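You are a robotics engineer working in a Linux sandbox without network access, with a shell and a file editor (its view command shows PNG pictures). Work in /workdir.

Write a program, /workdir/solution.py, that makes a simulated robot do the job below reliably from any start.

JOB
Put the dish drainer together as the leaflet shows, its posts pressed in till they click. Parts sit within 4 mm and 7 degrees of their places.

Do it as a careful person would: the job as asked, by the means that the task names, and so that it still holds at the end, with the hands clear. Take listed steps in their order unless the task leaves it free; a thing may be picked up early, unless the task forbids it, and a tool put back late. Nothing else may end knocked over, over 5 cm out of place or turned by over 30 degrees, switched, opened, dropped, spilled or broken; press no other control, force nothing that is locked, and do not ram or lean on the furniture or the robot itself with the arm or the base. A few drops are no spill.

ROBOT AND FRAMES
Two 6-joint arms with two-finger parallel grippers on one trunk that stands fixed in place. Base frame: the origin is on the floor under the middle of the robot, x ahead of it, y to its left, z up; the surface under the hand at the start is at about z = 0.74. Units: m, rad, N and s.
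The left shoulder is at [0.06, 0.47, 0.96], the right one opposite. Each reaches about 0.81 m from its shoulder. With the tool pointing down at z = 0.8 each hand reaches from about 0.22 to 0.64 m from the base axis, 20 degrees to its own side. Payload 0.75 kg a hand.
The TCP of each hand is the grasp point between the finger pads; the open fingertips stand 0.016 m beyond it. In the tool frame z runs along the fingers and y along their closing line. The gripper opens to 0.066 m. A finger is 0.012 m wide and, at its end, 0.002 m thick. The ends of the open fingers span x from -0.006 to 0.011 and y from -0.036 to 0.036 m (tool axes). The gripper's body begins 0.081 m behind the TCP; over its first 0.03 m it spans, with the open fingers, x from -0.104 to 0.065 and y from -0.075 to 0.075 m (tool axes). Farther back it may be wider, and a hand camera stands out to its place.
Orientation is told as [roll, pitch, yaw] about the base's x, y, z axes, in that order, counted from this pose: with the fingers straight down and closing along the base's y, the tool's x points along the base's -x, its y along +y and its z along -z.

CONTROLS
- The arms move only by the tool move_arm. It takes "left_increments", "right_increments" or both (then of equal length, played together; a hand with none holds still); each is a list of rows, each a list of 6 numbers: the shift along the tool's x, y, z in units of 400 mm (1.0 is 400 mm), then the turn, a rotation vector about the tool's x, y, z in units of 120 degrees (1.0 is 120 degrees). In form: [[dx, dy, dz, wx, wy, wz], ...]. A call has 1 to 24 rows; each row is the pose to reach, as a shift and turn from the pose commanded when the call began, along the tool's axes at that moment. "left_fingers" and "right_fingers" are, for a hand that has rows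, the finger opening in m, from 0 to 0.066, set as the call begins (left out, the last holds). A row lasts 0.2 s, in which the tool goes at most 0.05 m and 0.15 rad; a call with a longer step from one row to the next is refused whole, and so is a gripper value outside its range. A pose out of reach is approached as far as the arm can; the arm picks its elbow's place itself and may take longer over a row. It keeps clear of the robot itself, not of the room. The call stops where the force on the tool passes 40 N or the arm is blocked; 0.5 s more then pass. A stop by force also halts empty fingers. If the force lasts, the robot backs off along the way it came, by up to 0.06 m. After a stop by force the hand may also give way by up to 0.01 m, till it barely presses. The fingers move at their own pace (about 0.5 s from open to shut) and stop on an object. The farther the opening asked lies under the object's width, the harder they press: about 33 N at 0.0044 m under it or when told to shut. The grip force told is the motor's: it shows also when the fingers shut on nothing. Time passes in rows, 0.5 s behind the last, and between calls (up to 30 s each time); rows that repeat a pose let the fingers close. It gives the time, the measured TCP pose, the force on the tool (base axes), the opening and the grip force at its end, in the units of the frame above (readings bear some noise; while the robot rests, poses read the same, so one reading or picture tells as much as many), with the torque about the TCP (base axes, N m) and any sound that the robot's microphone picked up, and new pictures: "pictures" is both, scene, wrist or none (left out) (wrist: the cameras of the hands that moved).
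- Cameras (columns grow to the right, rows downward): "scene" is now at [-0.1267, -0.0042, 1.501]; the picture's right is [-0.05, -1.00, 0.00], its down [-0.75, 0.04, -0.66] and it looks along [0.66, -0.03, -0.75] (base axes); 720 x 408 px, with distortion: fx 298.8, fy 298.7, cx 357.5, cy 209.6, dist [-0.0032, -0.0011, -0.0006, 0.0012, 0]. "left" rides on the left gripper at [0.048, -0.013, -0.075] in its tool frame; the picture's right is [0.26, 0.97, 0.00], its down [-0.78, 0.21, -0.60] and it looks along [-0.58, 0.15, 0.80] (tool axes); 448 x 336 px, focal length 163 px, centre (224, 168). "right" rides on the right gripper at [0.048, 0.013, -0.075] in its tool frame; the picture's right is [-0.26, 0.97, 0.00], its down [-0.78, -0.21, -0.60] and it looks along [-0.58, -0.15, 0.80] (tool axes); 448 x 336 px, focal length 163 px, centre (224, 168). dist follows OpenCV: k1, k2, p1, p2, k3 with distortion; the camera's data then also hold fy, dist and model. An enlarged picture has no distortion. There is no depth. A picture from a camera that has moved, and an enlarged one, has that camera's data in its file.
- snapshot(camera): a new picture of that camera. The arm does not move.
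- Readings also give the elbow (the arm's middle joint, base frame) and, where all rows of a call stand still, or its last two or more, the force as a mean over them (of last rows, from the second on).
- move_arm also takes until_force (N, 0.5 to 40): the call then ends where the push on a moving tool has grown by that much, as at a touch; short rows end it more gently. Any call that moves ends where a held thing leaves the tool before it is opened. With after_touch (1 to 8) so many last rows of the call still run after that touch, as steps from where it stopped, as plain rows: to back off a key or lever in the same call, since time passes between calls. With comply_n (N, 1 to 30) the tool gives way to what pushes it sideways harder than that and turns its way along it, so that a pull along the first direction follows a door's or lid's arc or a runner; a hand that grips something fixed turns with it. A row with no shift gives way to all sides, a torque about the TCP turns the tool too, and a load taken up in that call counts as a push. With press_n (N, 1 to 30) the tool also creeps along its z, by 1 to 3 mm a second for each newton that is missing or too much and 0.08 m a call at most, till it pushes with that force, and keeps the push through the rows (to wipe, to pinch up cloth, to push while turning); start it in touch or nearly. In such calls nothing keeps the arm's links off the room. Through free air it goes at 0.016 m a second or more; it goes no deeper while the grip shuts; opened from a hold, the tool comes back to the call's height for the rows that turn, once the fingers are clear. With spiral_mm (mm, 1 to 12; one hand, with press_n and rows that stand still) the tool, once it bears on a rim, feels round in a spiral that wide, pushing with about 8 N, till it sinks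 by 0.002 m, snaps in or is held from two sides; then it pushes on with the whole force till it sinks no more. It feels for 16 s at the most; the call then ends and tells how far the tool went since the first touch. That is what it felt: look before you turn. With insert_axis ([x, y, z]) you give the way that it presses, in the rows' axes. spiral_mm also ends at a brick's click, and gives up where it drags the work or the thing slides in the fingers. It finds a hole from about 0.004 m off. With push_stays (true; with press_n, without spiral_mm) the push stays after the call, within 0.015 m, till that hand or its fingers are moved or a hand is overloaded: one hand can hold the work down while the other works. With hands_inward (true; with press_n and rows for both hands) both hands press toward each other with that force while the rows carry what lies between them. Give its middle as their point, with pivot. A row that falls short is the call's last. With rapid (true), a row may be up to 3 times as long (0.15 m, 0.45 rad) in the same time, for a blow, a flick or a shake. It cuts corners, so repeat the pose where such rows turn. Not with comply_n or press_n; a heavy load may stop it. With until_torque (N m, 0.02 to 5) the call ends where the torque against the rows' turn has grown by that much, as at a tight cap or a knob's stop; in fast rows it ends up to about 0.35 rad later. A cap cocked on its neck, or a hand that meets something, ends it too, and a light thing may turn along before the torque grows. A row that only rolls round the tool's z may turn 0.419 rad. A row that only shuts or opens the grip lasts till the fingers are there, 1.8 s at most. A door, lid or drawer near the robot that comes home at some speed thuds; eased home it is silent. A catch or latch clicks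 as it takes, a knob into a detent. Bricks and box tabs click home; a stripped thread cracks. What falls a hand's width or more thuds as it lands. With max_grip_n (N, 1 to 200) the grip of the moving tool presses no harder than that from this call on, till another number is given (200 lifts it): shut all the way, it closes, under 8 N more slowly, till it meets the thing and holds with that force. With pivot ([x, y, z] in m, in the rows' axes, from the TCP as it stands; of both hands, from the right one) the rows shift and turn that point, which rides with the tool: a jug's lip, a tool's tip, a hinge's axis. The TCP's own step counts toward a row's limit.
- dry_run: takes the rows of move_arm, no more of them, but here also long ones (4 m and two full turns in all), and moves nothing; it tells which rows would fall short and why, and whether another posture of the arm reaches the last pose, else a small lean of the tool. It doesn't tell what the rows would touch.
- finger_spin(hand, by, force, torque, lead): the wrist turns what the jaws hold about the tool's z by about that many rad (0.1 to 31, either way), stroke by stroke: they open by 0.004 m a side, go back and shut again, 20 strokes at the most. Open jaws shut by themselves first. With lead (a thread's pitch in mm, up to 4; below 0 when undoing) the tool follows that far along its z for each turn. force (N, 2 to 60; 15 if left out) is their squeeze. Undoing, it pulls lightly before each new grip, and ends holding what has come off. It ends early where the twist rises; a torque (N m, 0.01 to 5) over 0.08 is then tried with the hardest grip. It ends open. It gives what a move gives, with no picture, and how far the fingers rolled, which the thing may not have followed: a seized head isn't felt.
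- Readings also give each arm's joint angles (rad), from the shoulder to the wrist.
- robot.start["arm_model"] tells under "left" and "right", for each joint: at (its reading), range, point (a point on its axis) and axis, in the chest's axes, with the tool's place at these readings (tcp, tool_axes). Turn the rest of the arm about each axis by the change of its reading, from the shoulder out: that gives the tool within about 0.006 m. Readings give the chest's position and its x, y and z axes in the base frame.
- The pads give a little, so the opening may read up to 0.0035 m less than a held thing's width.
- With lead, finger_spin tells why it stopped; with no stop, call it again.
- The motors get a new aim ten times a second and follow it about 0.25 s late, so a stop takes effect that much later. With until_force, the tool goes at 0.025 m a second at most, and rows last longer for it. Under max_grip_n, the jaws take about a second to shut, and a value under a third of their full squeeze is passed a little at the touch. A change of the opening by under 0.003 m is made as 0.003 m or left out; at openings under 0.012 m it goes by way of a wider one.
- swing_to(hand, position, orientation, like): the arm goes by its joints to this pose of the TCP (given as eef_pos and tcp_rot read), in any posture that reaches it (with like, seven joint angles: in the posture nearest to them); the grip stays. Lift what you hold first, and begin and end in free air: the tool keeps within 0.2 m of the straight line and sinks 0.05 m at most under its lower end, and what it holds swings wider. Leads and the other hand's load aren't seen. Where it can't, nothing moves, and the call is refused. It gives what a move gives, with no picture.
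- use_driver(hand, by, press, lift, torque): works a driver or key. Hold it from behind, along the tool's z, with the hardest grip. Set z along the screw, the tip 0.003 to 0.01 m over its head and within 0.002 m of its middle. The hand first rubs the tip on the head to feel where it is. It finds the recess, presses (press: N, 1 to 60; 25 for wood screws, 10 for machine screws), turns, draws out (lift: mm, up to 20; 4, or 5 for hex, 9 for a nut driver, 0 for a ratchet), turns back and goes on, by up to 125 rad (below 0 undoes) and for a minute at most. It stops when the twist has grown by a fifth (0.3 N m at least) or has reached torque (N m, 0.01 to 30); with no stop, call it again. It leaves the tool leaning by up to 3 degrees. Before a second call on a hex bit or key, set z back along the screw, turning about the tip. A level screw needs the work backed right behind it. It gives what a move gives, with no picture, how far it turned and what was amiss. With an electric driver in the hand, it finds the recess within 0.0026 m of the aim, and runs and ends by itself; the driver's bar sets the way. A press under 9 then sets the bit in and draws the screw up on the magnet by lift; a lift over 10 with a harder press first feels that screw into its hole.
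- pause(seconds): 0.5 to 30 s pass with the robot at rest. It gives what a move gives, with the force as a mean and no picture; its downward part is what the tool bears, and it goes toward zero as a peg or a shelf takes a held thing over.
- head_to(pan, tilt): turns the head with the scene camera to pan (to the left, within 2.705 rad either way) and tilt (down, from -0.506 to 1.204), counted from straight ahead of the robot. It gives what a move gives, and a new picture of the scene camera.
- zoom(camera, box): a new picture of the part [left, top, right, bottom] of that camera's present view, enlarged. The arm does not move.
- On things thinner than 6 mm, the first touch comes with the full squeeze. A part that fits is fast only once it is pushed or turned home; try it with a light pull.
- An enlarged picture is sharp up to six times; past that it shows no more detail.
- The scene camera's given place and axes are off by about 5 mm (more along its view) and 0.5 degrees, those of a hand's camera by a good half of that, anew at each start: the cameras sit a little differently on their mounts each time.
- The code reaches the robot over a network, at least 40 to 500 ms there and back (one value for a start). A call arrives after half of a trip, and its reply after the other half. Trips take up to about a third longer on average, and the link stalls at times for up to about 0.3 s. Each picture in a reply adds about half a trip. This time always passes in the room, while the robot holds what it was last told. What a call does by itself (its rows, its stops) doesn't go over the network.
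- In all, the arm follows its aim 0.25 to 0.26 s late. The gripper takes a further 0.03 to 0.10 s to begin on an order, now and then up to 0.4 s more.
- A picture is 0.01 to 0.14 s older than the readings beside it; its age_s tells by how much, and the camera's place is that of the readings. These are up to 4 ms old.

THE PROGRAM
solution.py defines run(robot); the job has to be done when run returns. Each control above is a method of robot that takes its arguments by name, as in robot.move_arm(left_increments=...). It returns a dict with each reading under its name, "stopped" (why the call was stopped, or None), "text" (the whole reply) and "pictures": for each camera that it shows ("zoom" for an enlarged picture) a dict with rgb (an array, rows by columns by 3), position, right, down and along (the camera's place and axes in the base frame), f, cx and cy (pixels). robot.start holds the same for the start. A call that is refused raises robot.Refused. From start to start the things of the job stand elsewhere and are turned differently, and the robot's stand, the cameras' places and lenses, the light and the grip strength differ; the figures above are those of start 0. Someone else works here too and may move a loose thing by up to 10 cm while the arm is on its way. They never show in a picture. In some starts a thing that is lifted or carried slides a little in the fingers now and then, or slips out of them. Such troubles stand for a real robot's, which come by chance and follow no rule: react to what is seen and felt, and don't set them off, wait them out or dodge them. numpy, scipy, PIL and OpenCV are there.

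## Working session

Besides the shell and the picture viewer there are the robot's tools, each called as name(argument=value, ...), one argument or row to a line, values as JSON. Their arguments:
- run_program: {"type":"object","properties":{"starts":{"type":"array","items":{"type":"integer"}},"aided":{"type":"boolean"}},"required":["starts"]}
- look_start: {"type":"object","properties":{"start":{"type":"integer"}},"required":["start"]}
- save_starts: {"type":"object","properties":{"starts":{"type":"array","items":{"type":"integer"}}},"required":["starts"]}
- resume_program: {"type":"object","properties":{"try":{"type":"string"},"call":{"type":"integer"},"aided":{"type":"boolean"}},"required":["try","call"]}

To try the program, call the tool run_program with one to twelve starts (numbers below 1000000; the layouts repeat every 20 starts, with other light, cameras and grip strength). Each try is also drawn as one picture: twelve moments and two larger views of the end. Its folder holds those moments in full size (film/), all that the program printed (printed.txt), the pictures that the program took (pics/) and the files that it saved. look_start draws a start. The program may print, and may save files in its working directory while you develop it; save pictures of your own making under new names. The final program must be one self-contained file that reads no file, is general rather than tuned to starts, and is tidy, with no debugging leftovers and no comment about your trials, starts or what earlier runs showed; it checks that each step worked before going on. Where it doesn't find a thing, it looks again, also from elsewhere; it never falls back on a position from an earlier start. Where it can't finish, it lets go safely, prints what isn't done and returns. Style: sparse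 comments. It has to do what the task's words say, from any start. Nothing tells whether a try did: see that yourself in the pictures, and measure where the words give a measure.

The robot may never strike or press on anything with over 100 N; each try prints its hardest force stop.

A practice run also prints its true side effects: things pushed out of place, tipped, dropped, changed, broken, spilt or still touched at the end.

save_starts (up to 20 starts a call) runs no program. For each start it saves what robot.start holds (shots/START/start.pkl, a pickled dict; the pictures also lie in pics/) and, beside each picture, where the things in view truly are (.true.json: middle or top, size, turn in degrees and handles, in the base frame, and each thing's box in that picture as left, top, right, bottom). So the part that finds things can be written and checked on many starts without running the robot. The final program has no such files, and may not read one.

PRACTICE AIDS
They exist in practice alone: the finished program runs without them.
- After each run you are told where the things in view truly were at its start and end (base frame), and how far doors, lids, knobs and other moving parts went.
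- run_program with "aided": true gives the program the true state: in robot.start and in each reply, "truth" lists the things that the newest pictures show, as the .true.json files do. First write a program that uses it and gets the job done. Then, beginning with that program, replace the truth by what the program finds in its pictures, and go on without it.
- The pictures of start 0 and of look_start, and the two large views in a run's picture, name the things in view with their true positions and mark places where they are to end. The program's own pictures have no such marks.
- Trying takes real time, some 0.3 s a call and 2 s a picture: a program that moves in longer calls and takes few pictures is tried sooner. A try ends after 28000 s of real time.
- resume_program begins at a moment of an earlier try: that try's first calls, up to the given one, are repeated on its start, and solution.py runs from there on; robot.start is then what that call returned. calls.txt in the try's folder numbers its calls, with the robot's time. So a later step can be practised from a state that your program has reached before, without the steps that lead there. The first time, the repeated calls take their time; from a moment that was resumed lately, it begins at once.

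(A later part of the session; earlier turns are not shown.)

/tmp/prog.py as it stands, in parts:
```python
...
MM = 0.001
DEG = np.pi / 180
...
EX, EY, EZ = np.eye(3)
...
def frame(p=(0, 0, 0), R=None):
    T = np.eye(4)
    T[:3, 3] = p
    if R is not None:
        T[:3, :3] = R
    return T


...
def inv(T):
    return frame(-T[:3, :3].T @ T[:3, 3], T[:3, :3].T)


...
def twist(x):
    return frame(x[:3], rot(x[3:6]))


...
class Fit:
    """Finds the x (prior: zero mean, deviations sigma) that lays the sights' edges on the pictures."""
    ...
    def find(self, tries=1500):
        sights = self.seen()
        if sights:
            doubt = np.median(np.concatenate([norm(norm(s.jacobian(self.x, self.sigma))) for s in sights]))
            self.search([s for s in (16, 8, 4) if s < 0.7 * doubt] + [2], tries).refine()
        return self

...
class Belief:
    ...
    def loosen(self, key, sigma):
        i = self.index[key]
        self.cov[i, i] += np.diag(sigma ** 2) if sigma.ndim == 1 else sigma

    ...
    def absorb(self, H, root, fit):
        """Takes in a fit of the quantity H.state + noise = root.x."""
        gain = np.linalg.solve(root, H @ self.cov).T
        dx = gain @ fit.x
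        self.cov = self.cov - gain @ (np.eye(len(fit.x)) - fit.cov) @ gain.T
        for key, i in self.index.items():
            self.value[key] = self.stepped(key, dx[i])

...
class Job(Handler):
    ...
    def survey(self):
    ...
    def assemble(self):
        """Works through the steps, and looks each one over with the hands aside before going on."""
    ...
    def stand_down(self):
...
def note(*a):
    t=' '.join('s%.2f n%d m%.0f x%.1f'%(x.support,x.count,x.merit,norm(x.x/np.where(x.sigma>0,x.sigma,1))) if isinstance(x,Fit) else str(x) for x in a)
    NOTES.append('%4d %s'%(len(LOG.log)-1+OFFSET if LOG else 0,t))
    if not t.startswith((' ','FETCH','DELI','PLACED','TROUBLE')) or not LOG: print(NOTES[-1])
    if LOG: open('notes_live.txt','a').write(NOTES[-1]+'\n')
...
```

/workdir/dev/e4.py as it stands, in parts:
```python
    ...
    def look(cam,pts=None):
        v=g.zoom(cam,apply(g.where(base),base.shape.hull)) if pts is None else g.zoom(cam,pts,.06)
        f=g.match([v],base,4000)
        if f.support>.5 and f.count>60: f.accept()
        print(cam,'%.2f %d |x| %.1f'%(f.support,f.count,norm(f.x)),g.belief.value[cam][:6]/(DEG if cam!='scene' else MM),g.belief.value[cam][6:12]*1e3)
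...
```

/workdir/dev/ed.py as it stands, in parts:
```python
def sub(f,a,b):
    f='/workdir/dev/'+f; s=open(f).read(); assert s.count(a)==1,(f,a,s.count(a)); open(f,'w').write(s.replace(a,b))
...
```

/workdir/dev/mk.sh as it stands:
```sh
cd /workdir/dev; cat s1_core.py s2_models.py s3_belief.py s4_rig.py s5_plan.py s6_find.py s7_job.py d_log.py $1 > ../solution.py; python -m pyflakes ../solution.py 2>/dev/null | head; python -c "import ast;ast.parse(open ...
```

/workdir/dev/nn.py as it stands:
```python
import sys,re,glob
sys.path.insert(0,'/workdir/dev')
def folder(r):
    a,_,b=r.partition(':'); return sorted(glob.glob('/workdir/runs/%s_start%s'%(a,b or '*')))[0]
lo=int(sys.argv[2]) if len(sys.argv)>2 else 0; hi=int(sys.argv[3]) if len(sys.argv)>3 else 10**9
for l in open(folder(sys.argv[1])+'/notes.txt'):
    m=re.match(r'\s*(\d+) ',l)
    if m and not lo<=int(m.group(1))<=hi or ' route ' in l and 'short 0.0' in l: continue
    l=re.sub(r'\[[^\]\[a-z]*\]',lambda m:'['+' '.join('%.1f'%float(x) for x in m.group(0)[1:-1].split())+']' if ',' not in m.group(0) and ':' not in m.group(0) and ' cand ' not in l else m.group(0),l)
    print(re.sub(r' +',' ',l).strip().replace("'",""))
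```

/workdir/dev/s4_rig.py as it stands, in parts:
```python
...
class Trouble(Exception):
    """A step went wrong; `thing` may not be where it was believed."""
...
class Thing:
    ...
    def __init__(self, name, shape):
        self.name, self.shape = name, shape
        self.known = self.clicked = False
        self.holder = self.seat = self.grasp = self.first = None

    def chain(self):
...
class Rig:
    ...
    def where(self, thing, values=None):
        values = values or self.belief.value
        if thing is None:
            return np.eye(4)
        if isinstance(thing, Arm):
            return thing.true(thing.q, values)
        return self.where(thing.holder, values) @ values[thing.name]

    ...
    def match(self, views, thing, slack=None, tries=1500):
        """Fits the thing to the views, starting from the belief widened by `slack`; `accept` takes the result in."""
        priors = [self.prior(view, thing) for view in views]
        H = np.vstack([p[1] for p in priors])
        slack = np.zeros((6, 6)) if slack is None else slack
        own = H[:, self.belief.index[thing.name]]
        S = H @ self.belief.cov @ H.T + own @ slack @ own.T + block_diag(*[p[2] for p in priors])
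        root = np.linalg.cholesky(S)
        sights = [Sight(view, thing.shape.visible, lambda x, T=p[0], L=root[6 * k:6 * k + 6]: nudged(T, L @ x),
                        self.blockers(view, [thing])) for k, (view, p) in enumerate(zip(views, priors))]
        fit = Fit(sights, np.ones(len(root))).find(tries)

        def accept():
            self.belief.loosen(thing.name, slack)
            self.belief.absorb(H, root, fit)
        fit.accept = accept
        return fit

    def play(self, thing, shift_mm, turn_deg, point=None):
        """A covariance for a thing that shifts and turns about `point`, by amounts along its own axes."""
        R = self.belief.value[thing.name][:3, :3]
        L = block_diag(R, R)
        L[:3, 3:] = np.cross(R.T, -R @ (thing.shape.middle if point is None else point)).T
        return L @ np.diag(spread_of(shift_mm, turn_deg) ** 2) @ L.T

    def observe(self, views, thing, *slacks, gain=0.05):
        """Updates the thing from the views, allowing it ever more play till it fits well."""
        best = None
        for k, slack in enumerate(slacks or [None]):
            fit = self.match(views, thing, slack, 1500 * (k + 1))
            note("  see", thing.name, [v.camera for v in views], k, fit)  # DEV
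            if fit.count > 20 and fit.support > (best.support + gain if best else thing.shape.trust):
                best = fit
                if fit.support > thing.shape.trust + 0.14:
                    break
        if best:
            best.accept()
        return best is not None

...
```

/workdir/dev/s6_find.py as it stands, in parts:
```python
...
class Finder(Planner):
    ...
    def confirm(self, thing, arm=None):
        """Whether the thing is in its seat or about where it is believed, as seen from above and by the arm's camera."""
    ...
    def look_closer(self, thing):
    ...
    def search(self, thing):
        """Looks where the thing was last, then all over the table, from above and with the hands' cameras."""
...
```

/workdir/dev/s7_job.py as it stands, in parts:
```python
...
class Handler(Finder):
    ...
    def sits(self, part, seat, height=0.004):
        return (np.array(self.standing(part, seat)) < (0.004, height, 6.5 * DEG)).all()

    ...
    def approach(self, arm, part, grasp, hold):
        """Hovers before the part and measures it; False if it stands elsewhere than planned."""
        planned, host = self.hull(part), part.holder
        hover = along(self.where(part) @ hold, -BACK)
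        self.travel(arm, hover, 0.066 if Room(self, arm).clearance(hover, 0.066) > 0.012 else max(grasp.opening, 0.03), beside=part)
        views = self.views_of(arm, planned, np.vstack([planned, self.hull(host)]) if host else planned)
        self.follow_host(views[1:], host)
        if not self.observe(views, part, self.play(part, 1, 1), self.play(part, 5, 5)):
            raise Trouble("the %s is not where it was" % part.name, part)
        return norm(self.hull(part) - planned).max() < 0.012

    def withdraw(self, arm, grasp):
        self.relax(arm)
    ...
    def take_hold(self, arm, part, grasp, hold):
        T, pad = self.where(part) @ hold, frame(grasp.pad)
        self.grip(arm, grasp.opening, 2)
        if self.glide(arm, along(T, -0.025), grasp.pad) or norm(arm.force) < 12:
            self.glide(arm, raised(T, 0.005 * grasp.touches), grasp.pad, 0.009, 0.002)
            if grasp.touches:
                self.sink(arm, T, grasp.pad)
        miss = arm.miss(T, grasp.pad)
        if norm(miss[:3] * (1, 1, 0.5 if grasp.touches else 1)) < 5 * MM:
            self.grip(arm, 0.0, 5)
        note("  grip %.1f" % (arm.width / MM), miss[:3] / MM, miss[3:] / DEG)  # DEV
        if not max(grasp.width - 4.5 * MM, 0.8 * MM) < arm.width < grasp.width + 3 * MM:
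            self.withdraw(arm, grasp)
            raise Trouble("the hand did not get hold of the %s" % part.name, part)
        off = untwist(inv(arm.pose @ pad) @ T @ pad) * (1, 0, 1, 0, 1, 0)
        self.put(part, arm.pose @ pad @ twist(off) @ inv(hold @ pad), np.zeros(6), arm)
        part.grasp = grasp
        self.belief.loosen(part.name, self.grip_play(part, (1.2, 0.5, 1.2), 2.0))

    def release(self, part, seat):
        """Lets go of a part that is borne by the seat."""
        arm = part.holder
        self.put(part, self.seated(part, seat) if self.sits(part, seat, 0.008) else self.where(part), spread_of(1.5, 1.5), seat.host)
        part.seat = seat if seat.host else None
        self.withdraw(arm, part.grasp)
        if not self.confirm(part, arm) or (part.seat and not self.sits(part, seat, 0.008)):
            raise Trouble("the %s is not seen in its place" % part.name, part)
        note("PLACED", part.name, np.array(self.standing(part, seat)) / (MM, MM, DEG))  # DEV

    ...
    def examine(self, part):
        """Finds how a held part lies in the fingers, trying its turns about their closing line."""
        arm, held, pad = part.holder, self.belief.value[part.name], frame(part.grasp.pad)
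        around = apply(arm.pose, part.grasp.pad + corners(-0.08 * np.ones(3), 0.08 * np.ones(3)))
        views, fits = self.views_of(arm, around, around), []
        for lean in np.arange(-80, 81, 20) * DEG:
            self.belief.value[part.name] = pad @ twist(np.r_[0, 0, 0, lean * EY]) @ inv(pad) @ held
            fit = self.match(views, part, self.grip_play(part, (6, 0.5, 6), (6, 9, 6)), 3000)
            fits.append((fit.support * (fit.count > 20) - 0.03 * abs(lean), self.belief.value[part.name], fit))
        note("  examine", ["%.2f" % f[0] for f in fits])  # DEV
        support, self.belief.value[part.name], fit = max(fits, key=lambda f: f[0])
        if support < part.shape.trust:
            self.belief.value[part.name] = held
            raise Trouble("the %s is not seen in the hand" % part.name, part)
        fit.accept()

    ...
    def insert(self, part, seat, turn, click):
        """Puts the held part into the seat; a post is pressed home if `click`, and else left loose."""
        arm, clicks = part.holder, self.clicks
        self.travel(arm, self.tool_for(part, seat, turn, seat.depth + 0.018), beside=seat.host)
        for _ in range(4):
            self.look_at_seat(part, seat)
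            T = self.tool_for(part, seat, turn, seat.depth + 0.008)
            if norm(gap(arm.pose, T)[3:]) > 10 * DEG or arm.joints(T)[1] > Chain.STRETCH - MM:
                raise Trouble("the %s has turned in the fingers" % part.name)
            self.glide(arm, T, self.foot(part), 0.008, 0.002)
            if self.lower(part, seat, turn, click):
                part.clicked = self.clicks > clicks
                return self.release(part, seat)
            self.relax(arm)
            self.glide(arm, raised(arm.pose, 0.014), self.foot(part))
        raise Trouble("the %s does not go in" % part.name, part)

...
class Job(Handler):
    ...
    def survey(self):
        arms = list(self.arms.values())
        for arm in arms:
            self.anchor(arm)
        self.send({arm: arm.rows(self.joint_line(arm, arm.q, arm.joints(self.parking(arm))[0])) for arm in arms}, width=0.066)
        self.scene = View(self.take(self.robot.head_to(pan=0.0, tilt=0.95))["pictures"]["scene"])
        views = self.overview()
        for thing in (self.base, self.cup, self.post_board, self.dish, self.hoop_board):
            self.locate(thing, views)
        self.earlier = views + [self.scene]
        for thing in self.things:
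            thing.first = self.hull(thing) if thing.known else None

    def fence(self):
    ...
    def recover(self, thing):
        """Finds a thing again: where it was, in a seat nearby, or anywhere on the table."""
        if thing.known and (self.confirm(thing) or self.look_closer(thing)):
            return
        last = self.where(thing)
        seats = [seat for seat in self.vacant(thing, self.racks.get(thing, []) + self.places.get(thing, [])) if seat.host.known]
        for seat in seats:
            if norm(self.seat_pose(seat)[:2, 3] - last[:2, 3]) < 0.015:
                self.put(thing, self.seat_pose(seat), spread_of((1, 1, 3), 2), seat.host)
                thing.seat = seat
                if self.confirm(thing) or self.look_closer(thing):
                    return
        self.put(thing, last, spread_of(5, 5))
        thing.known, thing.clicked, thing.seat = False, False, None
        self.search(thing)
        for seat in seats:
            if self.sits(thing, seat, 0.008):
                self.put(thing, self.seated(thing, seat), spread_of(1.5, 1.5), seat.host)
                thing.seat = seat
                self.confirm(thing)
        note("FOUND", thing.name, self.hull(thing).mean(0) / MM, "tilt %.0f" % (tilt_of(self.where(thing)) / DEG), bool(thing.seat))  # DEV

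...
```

```bash
cd /workdir/dev; cat ed.py; cat > e41.py <<'E'
from ed import *
# memory
sub('s4_rig.py','''        fit = Fit(sights, np.ones(len(root))).find(tries)

        def accept():
            self.belief.loosen(thing.name, slack)
            self.belief.absorb(H, root, fit)
        fit.accept = accept
        return fit
''','''        fit = Fit(sights, np.ones(len(root))).find(tries)
        fit.sights, fit.basis = [], (thing.name, slack, H, root)
        return fit

    def accept(self, fit):
        name, slack, H, root = fit.basis
        self.belief.loosen(name, slack)
        self.belief.absorb(H, root, fit)
''')
sub('s4_rig.py','''starting from the belief widened by `slack`; `accept` takes the result in."""''','''starting from the belief widened by `slack`."""''')
sub('s4_rig.py','best.accept()','self.accept(best)')
sub('s6_find.py','fit.accept()','self.accept(fit)')
sub('s7_job.py','fit.accept()','self.accept(fit)')
sub('s7_job.py','''        self.earlier = views + [self.scene]
''','''        self.earlier = views + [self.scene]
        for view in views:
            view.cache.clear()
''')
# a part that has turned is examined, also from how it was first taken
sub('s7_job.py','''has turned in the fingers" % part.name)''','''has turned in the fingers" % part.name, part)''')
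sub('s7_job.py','''        part.grasp = grasp
''','''        part.grasp, part.taken = grasp, self.belief.value[part.name]
''')
sub('s7_job.py','''        for lean in np.arange(-80, 81, 20) * DEG:
            self.belief.value[part.name] = pad @ twist(np.r_[0, 0, 0, lean * EY]) @ inv(pad) @ held
''','''        for lean, start in [(0, held)] + [(lean, part.taken) for lean in np.arange(-80, 81, 20) * DEG]:
            self.belief.value[part.name] = pad @ twist(np.r_[0, 0, 0, lean * EY]) @ inv(pad) @ start
''')
sub('s4_rig.py','''        self.holder = self.seat = self.grasp = self.first = None
''','''        self.holder = self.seat = self.grasp = self.taken = self.first = None
        self.misses = 0
''')
# escalation
sub('s7_job.py','''        if not self.observe(views, part, self.play(part, 1, 1), self.play(part, 5, 5)):
            raise Trouble("the %s is not where it was" % part.name, part)
''','''        if not self.observe(views, part, self.play(part, 1, 1), self.play(part, 5, 5)):
            part.misses += 1
            raise Trouble("the %s is not where it was" % part.name, part)
        part.misses = 0
''')
sub('s7_job.py','''not self.sits(part, seat, 0.008)):
            raise Trouble("the %s is not seen in its place"''','''not self.sits(part, seat, 0.008)):
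            part.misses += 1
            raise Trouble("the %s is not seen in its place"''')
sub('s7_job.py','''        """Finds a thing again: where it was, in a seat nearby, or anywhere on the table."""
        if thing.known and (self.confirm(thing) or self.look_closer(thing)):
            return
''','''        """Finds a thing again: where it was, in a seat nearby, or anywhere; each miss by a hand's camera rules out a cheaper look."""
        looks = [self.confirm, self.look_closer][thing.misses:]
        if thing.known and any(look(thing) for look in looks):
            return
''')
sub('s7_job.py','''                if self.confirm(thing) or self.look_closer(thing):
                    return
''','''                if any(look(thing) for look in looks):
                    return
''')
sub('s7_job.py','''        self.search(thing)
        for seat in seats:
''','''        self.search(thing)
        thing.misses = 0
        for seat in seats:
''')
E
python e41.py; grep -n "accept\|\.sights" s?_*.py; cat x7.py x8.py mk.sh
```

```text
def sub(f,a,b):
    f='/workdir/dev/'+f; s=open(f).read(); assert s.count(a)==1,(f,a,s.count(a)); open(f,'w').write(s.replace(a,b))
def between(f,a,b,new):
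    f='/workdir/dev/'+f; s=open(f).read(); i=s.index(a); j=s.index(b,i) if b else len(s); open(f,'w').write(s[:i]+new+s[j:])
s1_core.py:368:        self.sights = sights
s1_core.py:375:        return [s for s in self.sights if s.prepare(self.x)]
s4_rig.py:238:        fit.sights, fit.basis = [], (thing.name, slack, H, root)
s4_rig.py:241:    def accept(self, fit):
s4_rig.py:264:            self.accept(best)
s6_find.py:138:                    self.accept(fit)
s7_job.py:154:        self.accept(fit)
ORDER=[2,1,4,3,0]
def drop(job, part, stop, turn, rng):
    arm=part.holder
    T=job.tool_for(part,stop,turn,stop.depth+0.018)
    job.lift_out(arm)
    stops=job.route(arm,arm.joints(T)[0],arm.width,0.022)
    path=[q for q0,q1 in zip(stops,stops[1:]) if q0 is not q1 for q in job.joint_line(arm,q0,q1)]
    k=int(rng.uniform(0.1,0.8)*len(path))
    job.follow(arm,path[:k]); at=job.hull(part).mean(0); job.lose(part)
    job.follow(arm,path[k:k+2],width=min(part.grasp.width+0.02,0.066)); job.anchor(arm)
    note('DROP',part.name,at,'%d/%d'%(k,len(path)))
    raise Trouble('dropped',part)
def main(job):
    if not RESUME:
        job.rng=np.random.default_rng(int(1e4*abs(job.robot.start['right_eef_pos'][0]+job.robot.start['left_eef_pos'][1])))
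        job.survey(); job.all=list(job.steps); job.order=list(ORDER); job.pending=None
    insert=Job.insert
    def wrapped(self,part,seat,turn,click):
        if self.pending is part:
            self.pending=None; drop(self,part,seat,turn,self.rng)
        insert(self,part,seat,turn,click)
    Job.insert=wrapped
    first=bool(RESUME)
    while job.order:
        if not first:
            parts,seats=job.all[job.order[0]]
            part=min(parts,key=lambda p:norm(job.where(p)[:3,3]-job.where(job.base)[:3,3]))
            seat=seats[job.rng.integers(len(seats))]
            job.steps=[([part],[seat])]; job.places={part:[seat]}; job.pending=part
        first=False
        try: job.assemble(); note('OK',job.steps[0][0][0].name)
        except Trouble as e:
            note('FAILED',job.steps[0][0][0].name,e); job.stand_down()
            lost=[t for t in job.things if not t.known]
            if job.order[0]==2: job.order=[k for k in job.order if k!=3]
            job.things=[t for t in job.things if t.known]
        job.order.pop(0)
def drop(job, part, stop, turn, rng):
    arm=part.holder
    T=job.tool_for(part,stop,turn,stop.depth+0.018)
    job.lift_out(arm)
    stops=job.route(arm,arm.joints(T)[0],arm.width,0.022)
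    path=[q for q0,q1 in zip(stops,stops[1:]) if q0 is not q1 for q in job.joint_line(arm,q0,q1)]
    k=max(1,int(rng.uniform(0.15,0.45)*len(path)))
    job.follow(arm,path[:k]); at=job.hull(part).mean(0); job.lose(part)
    job.follow(arm,path[k:k+2],width=min(part.grasp.width+0.02,0.066)); job.anchor(arm)
    note('DROP',part.name,at,'%d/%d'%(k,len(path)))
    raise Trouble('dropped',part)
def main(job):
    if not RESUME:
        job.rng=np.random.default_rng(int(1e4*abs(job.robot.start['right_eef_pos'][0]+job.robot.start['left_eef_pos'][1])))
        job.survey(); job.all=list(job.steps); job.order=[2,4]; job.drops=3
    insert=Job.insert
    def wrapped(self,part,seat,turn,click):
        if part is self.cup and self.drops and part.grasp.cost<2:
            self.drops-=1; drop(self,part,seat,turn,self.rng)
        insert(self,part,seat,turn,False)
    Job.insert=wrapped
    recover=Job.recover
    def rec(self,thing):
        recover(self,thing)
        if thing is self.cup and tilt_of(self.where(thing))>0.6: self.drops=0
    Job.recover=rec
    first=bool(RESUME)
    while job.order:
        if not first:
            parts,seats=job.all[job.order[0]]
            part=min(parts,key=lambda p:norm(job.where(p)[:3,3]-job.where(job.base)[:3,3]))
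            seat=seats[job.rng.integers(len(seats))]
            job.steps=[([part],[seat])]; job.places={part:[seat]}
        first=False
        try: job.assemble(); note('OK',job.steps[0][0][0].name)
        except Trouble as e:
            note('FAILED',job.steps[0][0][0].name,e); job.stand_down()
            job.things=[t for t in job.things if t.known]
        job.order.pop(0)
cd /workdir/dev; cat s1_core.py s2_models.py s3_belief.py s4_rig.py s5_plan.py s6_find.py s7_job.py d_log.py $1 > ../solution.py; python -m pyflakes ../solution.py 2>/dev/null | head; python -c "import ast;ast.parse(open('/workdir/solution.py').read())"
```

```bash
cd /workdir/dev; python - <<'E'
from ed import *
sub('s4_rig.py','fit.sights, fit.basis = [], (thing.name, slack, H, root)','fit.basis = thing.name, slack, H, root')
E
cat > x9.py <<'E'
def main(job):
    job.rng=np.random.default_rng(int(1e4*abs(job.robot.start['right_eef_pos'][0]+job.robot.start['left_eef_pos'][1])))
    job.survey(); job.steps=job.steps[:1]; job.places={p:job.steps[0][1] for p in job.steps[0][0]}; job.count=0
    insert,release=Job.insert,Job.release
    def wrapped(self,part,seat,turn,click):
        if seat.host is self.base and not part.grasp.touches:
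            self.count+=1
            if self.count in (3,6):
                a=self.rng.choice([-1,1]); d=seat.pose[:3,:3]@np.array([a*0.009,0,0])
                note('MISFIT',part.name,d/MM); self.fake=(seat,seat.pose.copy(),d); seat.pose=frame(d)@seat.pose
        try: insert(self,part,seat,turn,click)
        finally:
            if getattr(self,'fake',None): self.fake[0].pose=self.fake[1]; self.fake=None
    def rel(self,part,seat):
        if getattr(self,'fake',None):
            s,pose,d=self.fake; s.pose=pose; self.fake=None
            self.belief.value[part.name]=inv(part.holder.pose)@frame(-self.where(self.base)[:3,:3]@d)@self.where(part)
        release(self,part,seat)
    Job.insert,Job.release=wrapped,rel
    try: job.assemble(); note('OK')
    except Trouble as e: note('FAILED',e)
    job.stand_down()
E
sh mk.sh x9.py
```

```text
(no output)
```

run_program(
  starts=[11,12,13,18],
  aided=true,
)

```text
start 11: the program ran to its end; ended at 1097 s after 697 calls; force stops 0; side effects: none; picture: runs/041_start11/film.png
truly, at the start (base frame, m): drainer base middle [0.4, 0.003, 0.753], turned -88.0 degrees; plate hoop middle [0.353, 0.424, 0.794], turned -84.0 degrees; plate hoop middle [0.357, 0.388, 0.794], turned -84.0 degrees; plate hoop middle [0.361, 0.353, 0.794], turned -84.0 degrees; plate hoop middle [0.365, 0.317, 0.794], turned -84.0 degrees; plate hoop middle [0.369, 0.281, 0.794], turned -84.0 degrees; plate hoop middle [0.373, 0.245, 0.794], turned -84.0 degrees; teal cutlery cup middle [0.28, -0.415, 0.789], turned -94.0 degrees; cup divider middle [0.387, -0.232, 0.8], turned -89.0 degrees; cup divider middle [0.335, -0.233, 0.8], turned -89.0 degrees; yellow sponge dish middle [0.388, -0.317, 0.763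], turned -89.0 degrees; teal glass post middle [0.492, -0.233, 0.807], turned -89.0 degrees; teal glass post middle [0.493, -0.289, 0.807], turned -89.0 degrees; teal glass post middle [0.494, -0.345, 0.807], turned -89.0 degrees; teal glass post middle [0.495, -0.401, 0.807], turned -89.0 degrees; hoop board middle [0.363, 0.335, 0.758], turned -84.0 degrees
truly, at the end (base frame, m): drainer base middle [0.4, 0.003, 0.753], turned -88.0 degrees; plate hoop middle [0.365, 0.147, 0.792], turned -88.0 degrees; plate hoop middle [0.366, 0.115, 0.792], turned 92.0 degrees; plate hoop middle [0.366, 0.086, 0.792], turned 91.0 degrees; plate hoop middle [0.367, 0.056, 0.792], turned 92.0 degrees; plate hoop middle [0.368, 0.026, 0.792], turned 91.0 degrees; plate hoop middle [0.369, -0.004, 0.792], turned 92.0 degrees; teal cutlery cup middle [0.28, -0.415, 0.789], turned -94.0 degrees; cup divider middle [0.387, -0.232, 0.8], turned -89.0 degrees; cup divider middle [0.335, -0.233, 0.8], turned -89.0 degrees; yellow sponge dish middle [0.388, -0.317, 0.763], turned -89.0 degrees; teal glass post middle [0.492, -0.233, 0.807], turned -89.0 degrees; teal glass post middle [0.493, -0.289, 0.807], turned -89.0 degrees; teal glass post middle [0.494, -0.345, 0.807], turned -89.0 degrees; teal glass post middle [0.495, -0.401, 0.807], turned -89.0 degrees; hoop board middle [0.364, 0.336, 0.758], turned -84.0 degrees
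Looking again: the hoop 1 is not seen in its place.
 223 MISFIT hoop 3 [-9.  0.  0.]
Looking again: the hoop 3 is not seen in its place.
 419 MISFIT hoop 5 [9. 0. 0.]
Looking again: the hoop 5 is not seen in its place.
Looking again: the hand did not get hold of the hoop 5.
Looking again: the hand did not get hold of the hoop 5.
Looking again: the hoop 5 is not where it was.
Looking again: the hand did not get hold of the hoop 5.
 697 OK
 697 cpu 77 calls 698 peak 265 MB

start 12: the program ran to its end; ended at 827 s after 628 calls; force stops 0; side effects: none; picture: runs/041_start12/film.png
truly, at the start (base frame, m): drainer base middle [0.442, 0.025, 0.753], turned -92.0 degrees; plate hoop middle [0.405, 0.422, 0.794], turned -88.0 degrees; plate hoop middle [0.406, 0.386, 0.794], turned -88.0 degrees; plate hoop middle [0.407, 0.35, 0.794], turned -88.0 degrees; plate hoop middle [0.408, 0.314, 0.794], turned -88.0 degrees; plate hoop middle [0.409, 0.278, 0.794], turned -88.0 degrees; plate hoop middle [0.41, 0.242, 0.794], turned -88.0 degrees; teal cutlery cup middle [0.352, -0.425, 0.79], turned 143.0 degrees; cup divider middle [0.402, -0.214, 0.8], turned -86.0 degrees; cup divider middle [0.35, -0.218, 0.8], turned -86.0 degrees; yellow sponge dish middle [0.409, -0.299, 0.763], turned -86.0 degrees; teal glass post middle [0.507, -0.209, 0.807], turned -86.0 degrees; teal glass post middle [0.511, -0.265, 0.807], turned -86.0 degrees; teal glass post middle [0.516, -0.321, 0.807], turned -86.0 degrees; teal glass post middle [0.52, -0.377, 0.807], turned -86.0 degrees; hoop board middle [0.408, 0.332, 0.758], turned -88.0 degrees
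truly, at the end (base frame, m): drainer base middle [0.442, 0.025, 0.753], turned -92.0 degrees; plate hoop middle [0.415, 0.17, 0.792], turned 88.0 degrees; plate hoop middle [0.414, 0.137, 0.792], turned 88.0 degrees; plate hoop middle [0.413, 0.109, 0.792], turned 88.0 degrees; plate hoop middle [0.412, 0.078, 0.792], turned 88.0 degrees; plate hoop middle [0.411, 0.048, 0.792], turned 88.0 degrees; plate hoop middle [0.41, 0.019, 0.792], turned 88.0 degrees; teal cutlery cup middle [0.352, -0.425, 0.79], turned 143.0 degrees; cup divider middle [0.402, -0.214, 0.8], turned -86.0 degrees; cup divider middle [0.35, -0.218, 0.8], turned -86.0 degrees; yellow sponge dish middle [0.409, -0.299, 0.763], turned -86.0 degrees; teal glass post middle [0.507, -0.209, 0.807], turned -86.0 degrees; teal glass post middle [0.511, -0.265, 0.807], turned -86.0 degrees; teal glass post middle [0.516, -0.321, 0.807], turned -86.0 degrees; teal glass post middle [0.52, -0.377, 0.807], turned -86.0 degrees; hoop board middle [0.409, 0.333, 0.758], turned -88.0 degrees
 179 MISFIT hoop 3 [9. 0. 0.]
Looking again: the hoop 3 is not seen in its place.
 433 MISFIT hoop 6 [9. 0. 0.]
Looking again: the hoop 6 is not seen in its place.
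 628 OK
 628 cpu 65 calls 629 peak 266 MB

start 13: the program ran to its end; ended at 1058 s after 553 calls; force stops 0; side effects: none; picture: runs/041_start13/film.png
truly, at the start (base frame, m): drainer base middle [0.427, 0.022, 0.753], turned -93.0 degrees; plate hoop middle [0.41, 0.425, 0.794], turned -90.0 degrees; plate hoop middle [0.41, 0.389, 0.794], turned -90.0 degrees; plate hoop middle [0.41, 0.353, 0.794], turned -90.0 degrees; plate hoop middle [0.41, 0.317, 0.794], turned -90.0 degrees; plate hoop middle [0.41, 0.281, 0.794], turned -90.0 degrees; plate hoop middle [0.41, 0.245, 0.794], turned -90.0 degrees; teal cutlery cup middle [0.279, -0.328, 0.786], turned 7.0 degrees; cup divider middle [0.392, -0.25, 0.8], turned -83.0 degrees; cup divider middle [0.341, -0.257, 0.8], turned -83.0 degrees; yellow sponge dish middle [0.403, -0.335, 0.763], turned -83.0 degrees; teal glass post middle [0.497, -0.241, 0.807], turned -83.0 degrees; teal glass post middle [0.504, -0.296, 0.807], turned -83.0 degrees; teal glass post middle [0.51, -0.352, 0.807], turned -83.0 degrees; teal glass post middle [0.517, -0.407, 0.807], turned -83.0 degrees; post board middle [0.423, -0.335, 0.754], turned -83.0 degrees
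truly, at the end (base frame, m): drainer base middle [0.427, 0.022, 0.753], turned -93.0 degrees; plate hoop middle [0.404, 0.166, 0.792], turned 87.0 degrees; plate hoop middle [0.402, 0.137, 0.792], turned 87.0 degrees; plate hoop middle [0.4, 0.105, 0.792], turned 87.0 degrees; plate hoop middle [0.398, 0.077, 0.792], turned 87.0 degrees; plate hoop middle [0.396, 0.047, 0.792], turned 87.0 degrees; plate hoop middle [0.395, 0.017, 0.792], turned 87.0 degrees; teal cutlery cup middle [0.279, -0.328, 0.786], turned 7.0 degrees; cup divider middle [0.392, -0.25, 0.8], turned -83.0 degrees; cup divider middle [0.341, -0.257, 0.8], turned -83.0 degrees; yellow sponge dish middle [0.403, -0.335, 0.763], turned -83.0 degrees; teal glass post middle [0.497, -0.241, 0.807], turned -83.0 degrees; teal glass post middle [0.504, -0.296, 0.807], turned -83.0 degrees; teal glass post middle [0.51, -0.352, 0.807], turned -83.0 degrees; teal glass post middle [0.517, -0.407, 0.807], turned -83.0 degrees; hoop board middle [0.412, 0.335, 0.758], turned -90.0 degrees
 183 MISFIT hoop 3 [-9.  0.  0.]
Looking again: the hoop 3 is not seen in its place.
 372 MISFIT hoop 5 [9. 0. 0.]
Looking again: the hoop 5 is not seen in its place.
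 553 OK
 553 cpu 63 calls 554 peak 283 MB

start 18: the program ran to its end; ended at 1335 s after 975 calls; force stops 0; side effects: none; picture: runs/041_start18/film.png
truly, at the start (base frame, m): drainer base middle [0.399, 0.018, 0.753], turned -98.0 degrees; plate hoop middle [0.41, 0.425, 0.794], turned -90.0 degrees; plate hoop middle [0.41, 0.389, 0.794], turned -90.0 degrees; plate hoop middle [0.41, 0.353, 0.794], turned -90.0 degrees; plate hoop middle [0.41, 0.317, 0.794], turned -90.0 degrees; plate hoop middle [0.41, 0.281, 0.794], turned -90.0 degrees; plate hoop middle [0.41, 0.245, 0.794], turned -90.0 degrees; teal cutlery cup middle [0.421, -0.419, 0.79], turned 149.0 degrees; cup divider middle [0.401, -0.232, 0.8], turned -90.0 degrees; cup divider middle [0.349, -0.232, 0.8], turned -90.0 degrees; yellow sponge dish middle [0.443, -0.253, 0.763], turned -177.0 degrees; teal glass post middle [0.506, -0.235, 0.807], turned -90.0 degrees; teal glass post middle [0.506, -0.291, 0.807], turned -90.0 degrees; teal glass post middle [0.507, -0.347, 0.807], turned -90.0 degrees; teal glass post middle [0.507, -0.403, 0.807], turned -90.0 degrees; hoop board middle [0.41, 0.335, 0.758], turned -90.0 degrees
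truly, at the end (base frame, m): drainer base middle [0.399, 0.019, 0.753], turned -99.0 degrees; plate hoop middle [0.39, 0.165, 0.792], turned 81.0 degrees; plate hoop middle [0.386, 0.152, 0.792], turned 76.0 degrees; plate hoop middle [0.381, 0.108, 0.792], turned 81.0 degrees; plate hoop middle [0.371, 0.047, 0.792], turned -99.0 degrees; plate hoop middle [0.327, 0.035, 0.757], turned 68.0 degrees; plate hoop middle [0.366, 0.017, 0.792], turned 81.0 degrees; teal cutlery cup middle [0.421, -0.419, 0.79], turned 149.0 degrees; cup divider middle [0.401, -0.232, 0.8], turned -90.0 degrees; cup divider middle [0.349, -0.232, 0.8], turned -90.0 degrees; yellow sponge dish middle [0.443, -0.253, 0.763], turned -177.0 degrees; teal glass post middle [0.506, -0.235, 0.807], turned -90.0 degrees; teal glass post middle [0.506, -0.291, 0.807], turned -90.0 degrees; teal glass post middle [0.507, -0.347, 0.807], turned -90.0 degrees; teal glass post middle [0.507, -0.403, 0.807], turned -90.0 degrees; hoop board middle [0.411, 0.334, 0.758], turned -90.0 degrees
 181 MISFIT hoop 3 [9. 0. 0.]
Looking again: the hoop 3 is not seen in its place.
Looking again: the hand did not get hold of the hoop 3.
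 412 MISFIT hoop 5 [-9.  0.  0.]
Looking again: the hoop 5 is not seen in its place.
Looking again: the hoop 6 does not go in.
Looking again: the hoop 4 is not where it was.
Looking again: the hand did not get hold of the hoop 4.
Looking again: no hand can bring the hoop 3 to its place.
Looking again: no hand can bring the hoop 3 to its place.
Looking again: no hand can bring the hoop 3 to its place.
Looking again: no hand can bring the hoop 3 to its place.
Looking again: no hand can bring the hoop 3 to its place.
 975 FAILED no hand can bring the hoop 3 to its place
 975 cpu 95 calls 976 peak 266 MB
```

```bash
cd /workdir/dev; python nn.py 041:18 180 720 | grep -v "feed\|sink\|draw\|cand\|see base\|see hoop board\|see post board\|see cutl\|see sponge\|host moved\|watch" | cut -c1-130 | head -150
```

```text
181 plan [0.8 left 104]
181 DELIVER hoop 3 0.79 True
181 MISFIT hoop 3 [9.0 0.0 0.0]
188 see hoop 3 [left, scene, right] 0 s0.76 n173 m56 x1.1
188 standing [0.6 35.4 0.5]
202 see hoop 3 [left, scene, right] 0 s0.78 n167 m55 x1.0
202 standing [1.3 17.6 0.9]
210 see hoop 3 [left, scene, right] 0 s0.70 n161 m41 x2.0
210 standing [2.6 13.5 1.6]
223 see hoop 3 [scene, left] 0 s0.13 n135 m-14 x0.8
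223 see hoop 3 [scene, left] 1 s0.68 n141 m24 x5.0
223 TROUBLE the hoop 3 is not seen in its place
233 see hoop 3 [scene, left] 0 s0.19 n260 m-27 x1.9
233 see hoop 3 [scene, left] 1 s0.76 n255 m50 x5.8
234 plan [2.9 left 6]
234 plan [2.9 left 6]
234 FETCH hoop 3 left 2.85 lean 31 [0.0 39.9 81.5]
238 see hoop 3 [left, scene] 0 s0.71 n104 m22 x0.9
245 grip 11.4 [0.9 1.5 -0.0] [0.2 0.0 0.0]
251 TROUBLE the hand did not get hold of the hoop 3
259 see hoop 3 [scene] 0 s0.17 n130 m-14 x1.5
259 see hoop 3 [scene] 1 s0.66 n116 m12 x5.7
259 plan [3.0 left 4]
259 plan [3.0 left 4]
259 FETCH hoop 3 left 2.99 lean 41 [0.0 40.8 81.5]
263 see hoop 3 [left, scene] 0 s0.75 n118 m25 x1.4
270 grip 4.6 [0.5 -0.5 0.3] [-0.2 -0.0 0.1]
283 plan [1.5 left 104]
283 DELIVER hoop 3 1.46 True
294 see hoop 3 [left, scene, right] 0 s0.80 n229 m77 x2.1
294 standing [7.5 31.2 4.3]
309 see hoop 3 [left, scene, right] 0 s0.79 n229 m69 x1.3
309 standing [0.7 11.8 0.4]
323 see hoop 3 [scene, left] 0 s0.81 n203 m56 x3.0
323 PLACED hoop 3 [0.4 0.3 2.8]
323 plan [3.4 left 6]
323 plan [3.4 left 6]
323 FETCH hoop 4 left 3.41 lean 30 [0.0 39.9 81.5]
330 see hoop 4 [left, scene] 0 s0.74 n228 m51 x0.5
337 grip 4.8 [-1.0 0.0 -1.9] [-0.2 0.1 0.1]
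352 plan [2.2 left 104]
352 DELIVER hoop 4 2.21 True
359 see hoop 4 [left, scene, right] 0 s0.77 n208 m68 x1.4
359 standing [2.2 33.6 1.5]
373 see hoop 4 [left, scene, right] 0 s0.80 n176 m56 x0.9
373 standing [0.4 12.7 1.0]
387 see hoop 4 [scene, left] 0 s0.77 n163 m36 x0.5
387 PLACED hoop 4 [0.3 -0.0 0.3]
387 plan [1.2 left 11]
387 FETCH hoop 5 left 1.20 lean 10 [0.0 44.1 79.9]
390 see hoop 5 [left, scene] 0 s0.70 n217 m52 x0.3
397 grip 4.6 [0.2 -0.8 0.6] [-0.0 -0.2 -0.0]
412 plan [1.4 left 104]
412 DELIVER hoop 5 1.44 True
412 MISFIT hoop 5 [-9.0 0.0 0.0]
419 see hoop 5 [left, scene, right] 0 s0.77 n255 m77 x1.2
419 standing [2.1 34.9 0.5]
433 see hoop 5 [left, scene, right] 0 s0.83 n225 m73 x1.3
433 standing [1.5 12.1 1.1]
446 see hoop 5 [scene, left] 0 s0.22 n179 m-19 x0.9
446 see hoop 5 [scene, left] 1 s0.26 n184 m-17 x1.2
446 see hoop 5 [scene, left] 0 s0.24 n168 m-17 x2.0
446 see hoop 5 [scene, left] 1 s0.30 n168 m-15 x1.7
446 TROUBLE the hoop 5 is not seen in its place
457 see hoop 5 [scene, left] 0 s0.20 n260 m-26 x1.0
457 see hoop 5 [scene, left] 1 s0.76 n205 m49 x7.2
458 plan [3.0 left 6]
458 plan [3.0 left 6]
458 FETCH hoop 5 left 2.99 lean 30 [0.0 39.9 81.5]
462 see hoop 5 [left, scene] 0 s0.81 n130 m32 x0.6
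469 grip 4.6 [1.1 0.3 -0.5] [-0.2 -0.5 0.1]
482 plan [0.8 left 104]
482 DELIVER hoop 5 0.77 True
503 see hoop 5 [left, scene, right] 0 s0.77 n223 m69 x0.7
503 standing [1.9 36.2 0.4]
517 see hoop 5 [left, scene, right] 0 s0.80 n178 m55 x0.6
517 standing [0.6 12.3 0.7]
530 see hoop 5 [scene, left] 0 s0.66 n145 m22 x1.6
530 see hoop 5 [scene, left] 1 s0.73 n149 m29 x1.1
530 PLACED hoop 5 [0.4 0.3 1.3]
530 plan [2.7 left 11]
530 plan [2.7 left 11]
530 FETCH hoop 6 left 2.72 lean 10 [0.0 44.1 79.9]
533 see hoop 6 [left, scene] 0 s0.69 n217 m47 x0.7
540 grip 4.8 [-0.2 -0.8 0.4] [-0.1 -0.2 -0.1]
555 plan [2.6 left 104]
555 plan [2.6 left 104]
555 DELIVER hoop 6 2.64 True
561 see hoop 6 [left, scene, right] 0 s0.79 n369 m106 x2.0
561 standing [5.1 35.3 1.5]
575 see hoop 6 [left, scene, right] 0 s0.71 n324 m74 x1.1
575 standing [1.8 14.2 0.6]
588 see hoop 6 [left, scene, right] 0 s0.77 n364 m98 x1.3
588 standing [1.5 28.7 0.7]
605 see hoop 6 [left, scene, right] 0 s0.75 n323 m89 x1.8
605 standing [1.1 14.1 0.7]
618 see hoop 6 [left, scene, right] 0 s0.74 n359 m86 x1.2
618 standing [2.2 27.2 0.6]
638 see hoop 6 [left, scene, right] 0 s0.75 n322 m86 x1.0
638 standing [0.6 14.0 0.3]
650 see hoop 6 [left, scene, right] 0 s0.77 n357 m95 x0.9
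650 standing [1.4 27.3 0.5]
667 see hoop 6 [left, scene, right] 0 s0.71 n321 m74 x1.1
667 standing [1.3 13.9 0.5]
677 TROUBLE the hoop 6 does not go in
686 examine [0.65, 0.64, 0.43, 0.63, 0.64, 0.67, 0.63, 0.35, 0.39, 0.40]
686 plan [2.7 left 104]
686 plan [2.7 left 104]
686 DELIVER hoop 6 2.71 True
692 see hoop 6 [left, scene, right] 0 s0.78 n256 m73 x1.7
692 standing [3.3 34.4 0.6]
709 see hoop 6 [left, scene, right] 0 s0.80 n205 m61 x1.2
709 standing [0.6 12.4 0.4]
```

View /workdir/runs/041_start18/film.png

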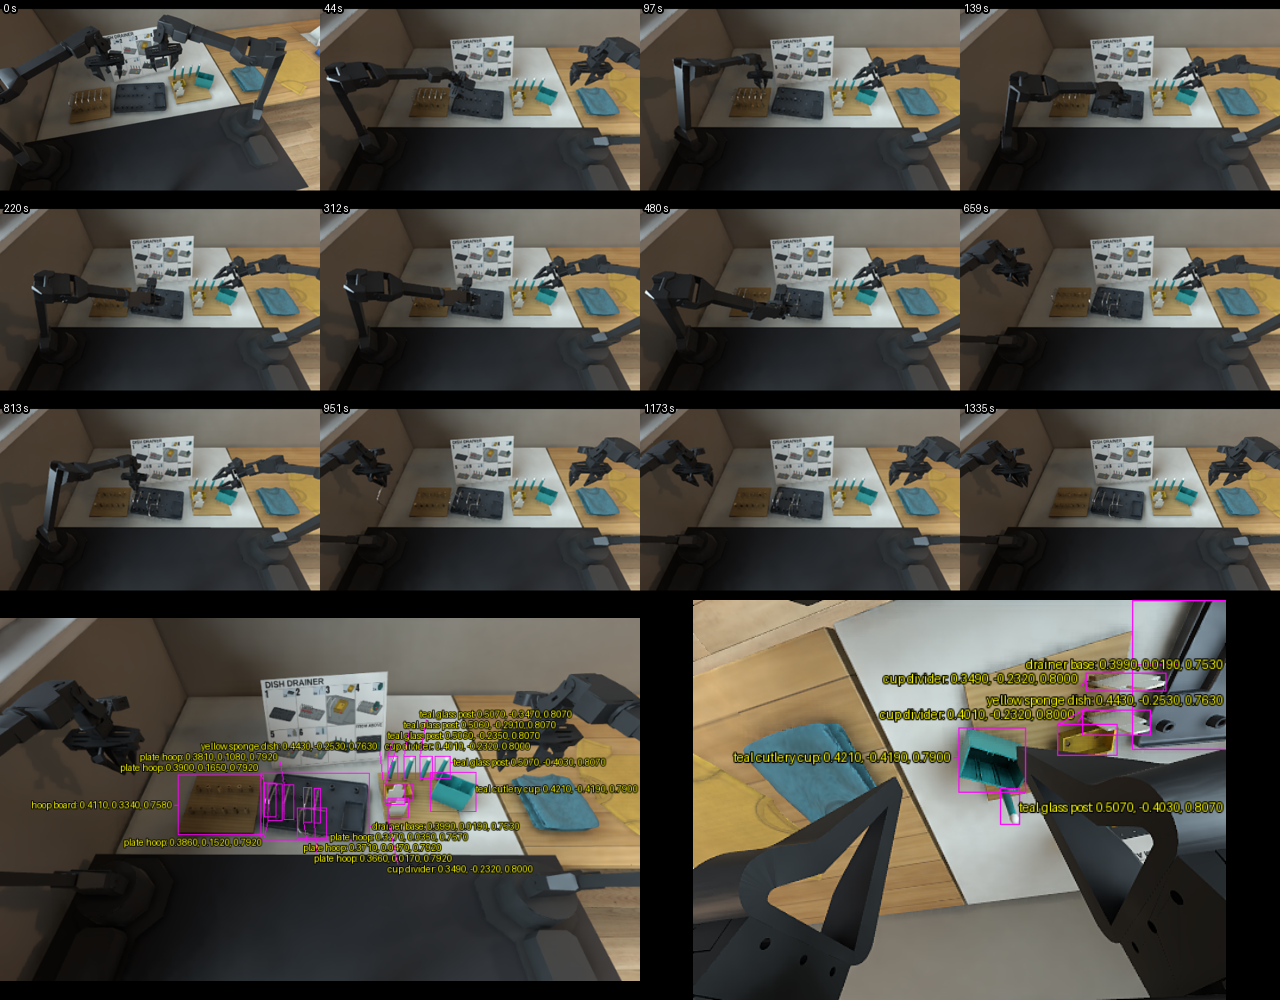

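```bash
cd /workdir/dev; python nn.py 041:18 709 900 | grep -v "feed\|sink\|cand\|see base\|see hoop board\|see post board\|see cutl\|see sponge\|host moved\|watch" | cut -c1-130 | head -120
```

```text
709 see hoop 6 [left, scene, right] 0 s0.80 n205 m61 x1.2
709 standing [0.6 12.4 0.4]
722 see hoop 6 [scene, left] 0 s0.74 n170 m34 x0.8
722 PLACED hoop 6 [0.5 -0.1 0.4]
731 see hoop 1 [scene] 0 s0.78 n130 m28 x0.2
732 see hoop 2 [scene] 0 s0.17 n130 m-13 x1.1
732 see hoop 2 [scene] 1 s0.33 n162 m-5 x3.8
732 see hoop 2 [scene] 0 s0.14 n130 m-14 x0.3
732 see hoop 2 [scene] 1 s0.32 n162 m-6 x3.8
735 see hoop 2 [scene, left] 0 s0.17 n260 m-28 x0.6
735 see hoop 2 [scene, left] 1 s0.30 n304 m-14 x4.4
735 see hoop 2 [scene, left] 0 s0.20 n260 m-26 x0.9
735 see hoop 2 [scene, left] 1 s0.30 n314 m-15 x4.1
739 see hoop 2 [scene, right] 0 s0.16 n248 m-30 x0.8
739 see hoop 2 [scene, right] 1 s0.42 n268 m18 x6.8
739 see hoop 2 [scene, right] 0 s0.16 n249 m-30 x0.5
739 see hoop 2 [scene, right] 1 s0.22 n250 m-26 x2.3
741 see hoop 2 [scene] 0 s0.15 n130 m-13 x0.5
741 see hoop 2 [scene] 1 s0.33 n163 m-4 x3.7
741 see hoop 2 [scene] 0 s0.17 n136 m-14 x2.4
741 see hoop 2 [scene] 1 s0.61 n152 m26 x6.6
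742 see hoop 3 [scene] 0 s0.69 n80 m17 x2.2
743 see hoop 4 [scene] 0 s0.17 n130 m-14 x1.1
743 see hoop 4 [scene] 1 s0.28 n93 m-5 x4.2
743 see hoop 4 [scene] 0 s0.15 n130 m-16 x0.4
743 see hoop 4 [scene] 1 s0.32 n91 m-4 x4.5
746 see hoop 4 [scene, left] 0 s0.18 n260 m-29 x0.9
746 see hoop 4 [scene, left] 1 s0.48 n242 m10 x5.2
746 see hoop 4 [scene, left] 0 s0.18 n254 m-27 x0.8
746 see hoop 4 [scene, left] 1 s0.77 n134 m36 x6.9
748 see hoop 5 [scene] 0 s0.70 n126 m25 x1.9
749 see hoop 6 [scene] 0 s0.77 n130 m29 x0.5
749 plan [1.6 left 11]
749 FETCH hoop 2 left 1.62 lean 12 [0.0 44.1 79.9]
753 see hoop 2 [left, scene] 0 s0.66 n200 m36 x1.4
753 see hoop 2 [left, scene] 1 s0.72 n122 m30 x1.5
760 grip 4.6 [0.1 -0.2 -2.8] [-0.3 0.3 0.1]
761 draw h 0.0 [0.0 0.0] [0.0 0.0 0.0] [-0.6 2.2 -2.0] [0.7 -28.7 0.9 -0.3 -4.7 -2.8]
762 draw h 3.6 [0.4 -0.2] [-0.1 0.0 0.1] [3.6 -3.7 -2.6] [-0.6 -51.3 -6.7 1.4 -0.0 -2.2]
763 draw h 6.0 [0.7 -0.8] [-0.1 -0.1 0.1] [0.6 -0.7 -3.0] [-0.3 -53.3 -9.0 1.2 1.4 -0.1]
764 draw h 9.4 [0.8 -1.0] [-0.1 -0.1 0.3] [0.9 -1.2 -3.5] [-0.7 -53.6 -10.7 1.8 1.1 3.1]
765 draw h 13.4 [0.8 -0.5] [-0.1 -0.1 0.1] [-0.4 0.3 -3.0] [-1.0 -54.5 -9.3 1.9 -1.3 1.3]
768 draw h 16.6 [0.3 -0.3] [-0.2 -0.1 0.0] [0.1 -0.4 -3.1] [-1.3 -59.0 -3.9 2.8 -2.0 0.2]
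769 draw h 22.7 [-0.2 0.1] [0.0 0.1 -0.1] [2.5 -2.7 -3.0] [-1.1 -55.9 -2.3 2.8 -1.1 -1.2]
770 draw h 27.1 [-0.1 -0.1] [0.0 0.1 -0.1] [0.5 -0.5 -3.5] [-1.0 -55.2 -7.9 3.0 0.8 -1.8]
773 plan [0.9 left 104]
773 DELIVER hoop 2 0.95 True
792 see hoop 2 [left, scene, right] 0 s0.75 n239 m66 x1.0
792 standing [3.5 37.4 0.6]
807 see hoop 2 [left, scene, right] 0 s0.83 n192 m66 x0.8
807 standing [0.6 11.7 0.4]
820 see hoop 2 [scene, left] 0 s0.68 n161 m30 x1.2
820 PLACED hoop 2 [0.5 -0.3 0.3]
820 plan [3.4 left 4]
820 plan [3.4 left 4]
820 FETCH hoop 4 left 3.41 lean 39 [0.0 40.8 81.5]
824 see hoop 4 [left, scene] 0 s0.15 n175 m-17 x0.1
824 see hoop 4 [left, scene] 1 s0.41 n174 m3 x5.1
824 TROUBLE the hoop 4 is not where it was
834 see hoop 4 [scene, left] 0 s0.19 n255 m-26 x1.3
834 see hoop 4 [scene, left] 1 s0.49 n241 m26 x6.3
834 see hoop 4 [scene, left] 0 s0.17 n197 m-21 x0.4
834 see hoop 4 [scene, left] 1 s0.27 n200 m-13 x1.8
838 see hoop 4 [scene, right] 0 s0.21 n244 m-22 x1.9
838 see hoop 4 [scene, right] 1 s0.65 n259 m49 x6.4
839 plan [3.5 left 11]
839 plan [3.5 left 11]
839 FETCH hoop 4 left 3.52 lean 10 [0.0 44.1 79.9]
843 see hoop 4 [left, scene] 0 s0.60 n150 m26 x2.3
843 see hoop 4 [left, scene] 1 s0.63 n220 m33 x2.0
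850 grip 11.2 [-0.0 -0.0 -0.1] [0.0 0.0 0.1]
856 TROUBLE the hand did not get hold of the hoop 4
864 see hoop 4 [scene] 0 s0.16 n130 m-16 x1.2
864 see hoop 4 [scene] 1 s0.61 n162 m23 x6.5
864 plan [3.7 left 6]
864 plan [3.7 left 6]
864 FETCH hoop 4 left 3.73 lean 28 [0.0 39.9 81.5]
868 see hoop 4 [left, scene] 0 s0.72 n165 m28 x1.8
876 grip 4.8 [0.0 -0.3 0.3] [-0.2 -0.0 0.1]
877 draw h 0.0 [0.0 0.0] [0.0 0.0 0.0] [-2.2 0.6 2.9] [-3.1 -19.8 -8.0 -2.0 -4.0 1.6]
878 draw h 1.4 [-0.1 -1.8] [-0.1 -0.1 -0.5] [0.2 -0.9 -3.9] [-1.0 -41.2 -8.4 -1.0 1.5 -7.3]
879 draw h 3.4 [0.3 -1.7] [-0.4 -0.2 -0.2] [-0.1 -0.1 -3.5] [0.1 -46.7 -5.3 -6.7 -1.8 1.1]
880 draw h 8.4 [-0.7 -1.1] [-0.2 0.1 -0.3] [0.5 -0.3 -3.6] [-0.2 -46.3 -2.7 -4.4 -3.9 -2.5]
881 draw h 13.1 [-1.1 -0.7] [-0.0 0.3 -0.3] [0.9 -1.3 -3.7] [-0.0 -45.2 -3.2 0.5 1.1 -9.1]
884 draw h 18.2 [-0.6 1.0] [0.3 0.3 0.2] [0.7 -0.7 -3.6] [0.6 -42.0 -9.5 0.9 6.4 -5.2]
885 draw h 22.5 [-0.3 -0.9] [-0.0 0.4 -0.1] [0.8 -0.4 -3.5] [-1.0 -41.1 -11.5 7.8 2.5 -14.1]
886 draw h 25.8 [-0.1 -0.9] [-0.1 0.2 -0.1] [0.5 -0.0 -3.8] [-1.1 -42.7 -11.9 9.9 2.1 -16.2]
889 plan [2.8 left 104]
889 plan [2.8 left 104]
889 DELIVER hoop 4 2.77 True
```

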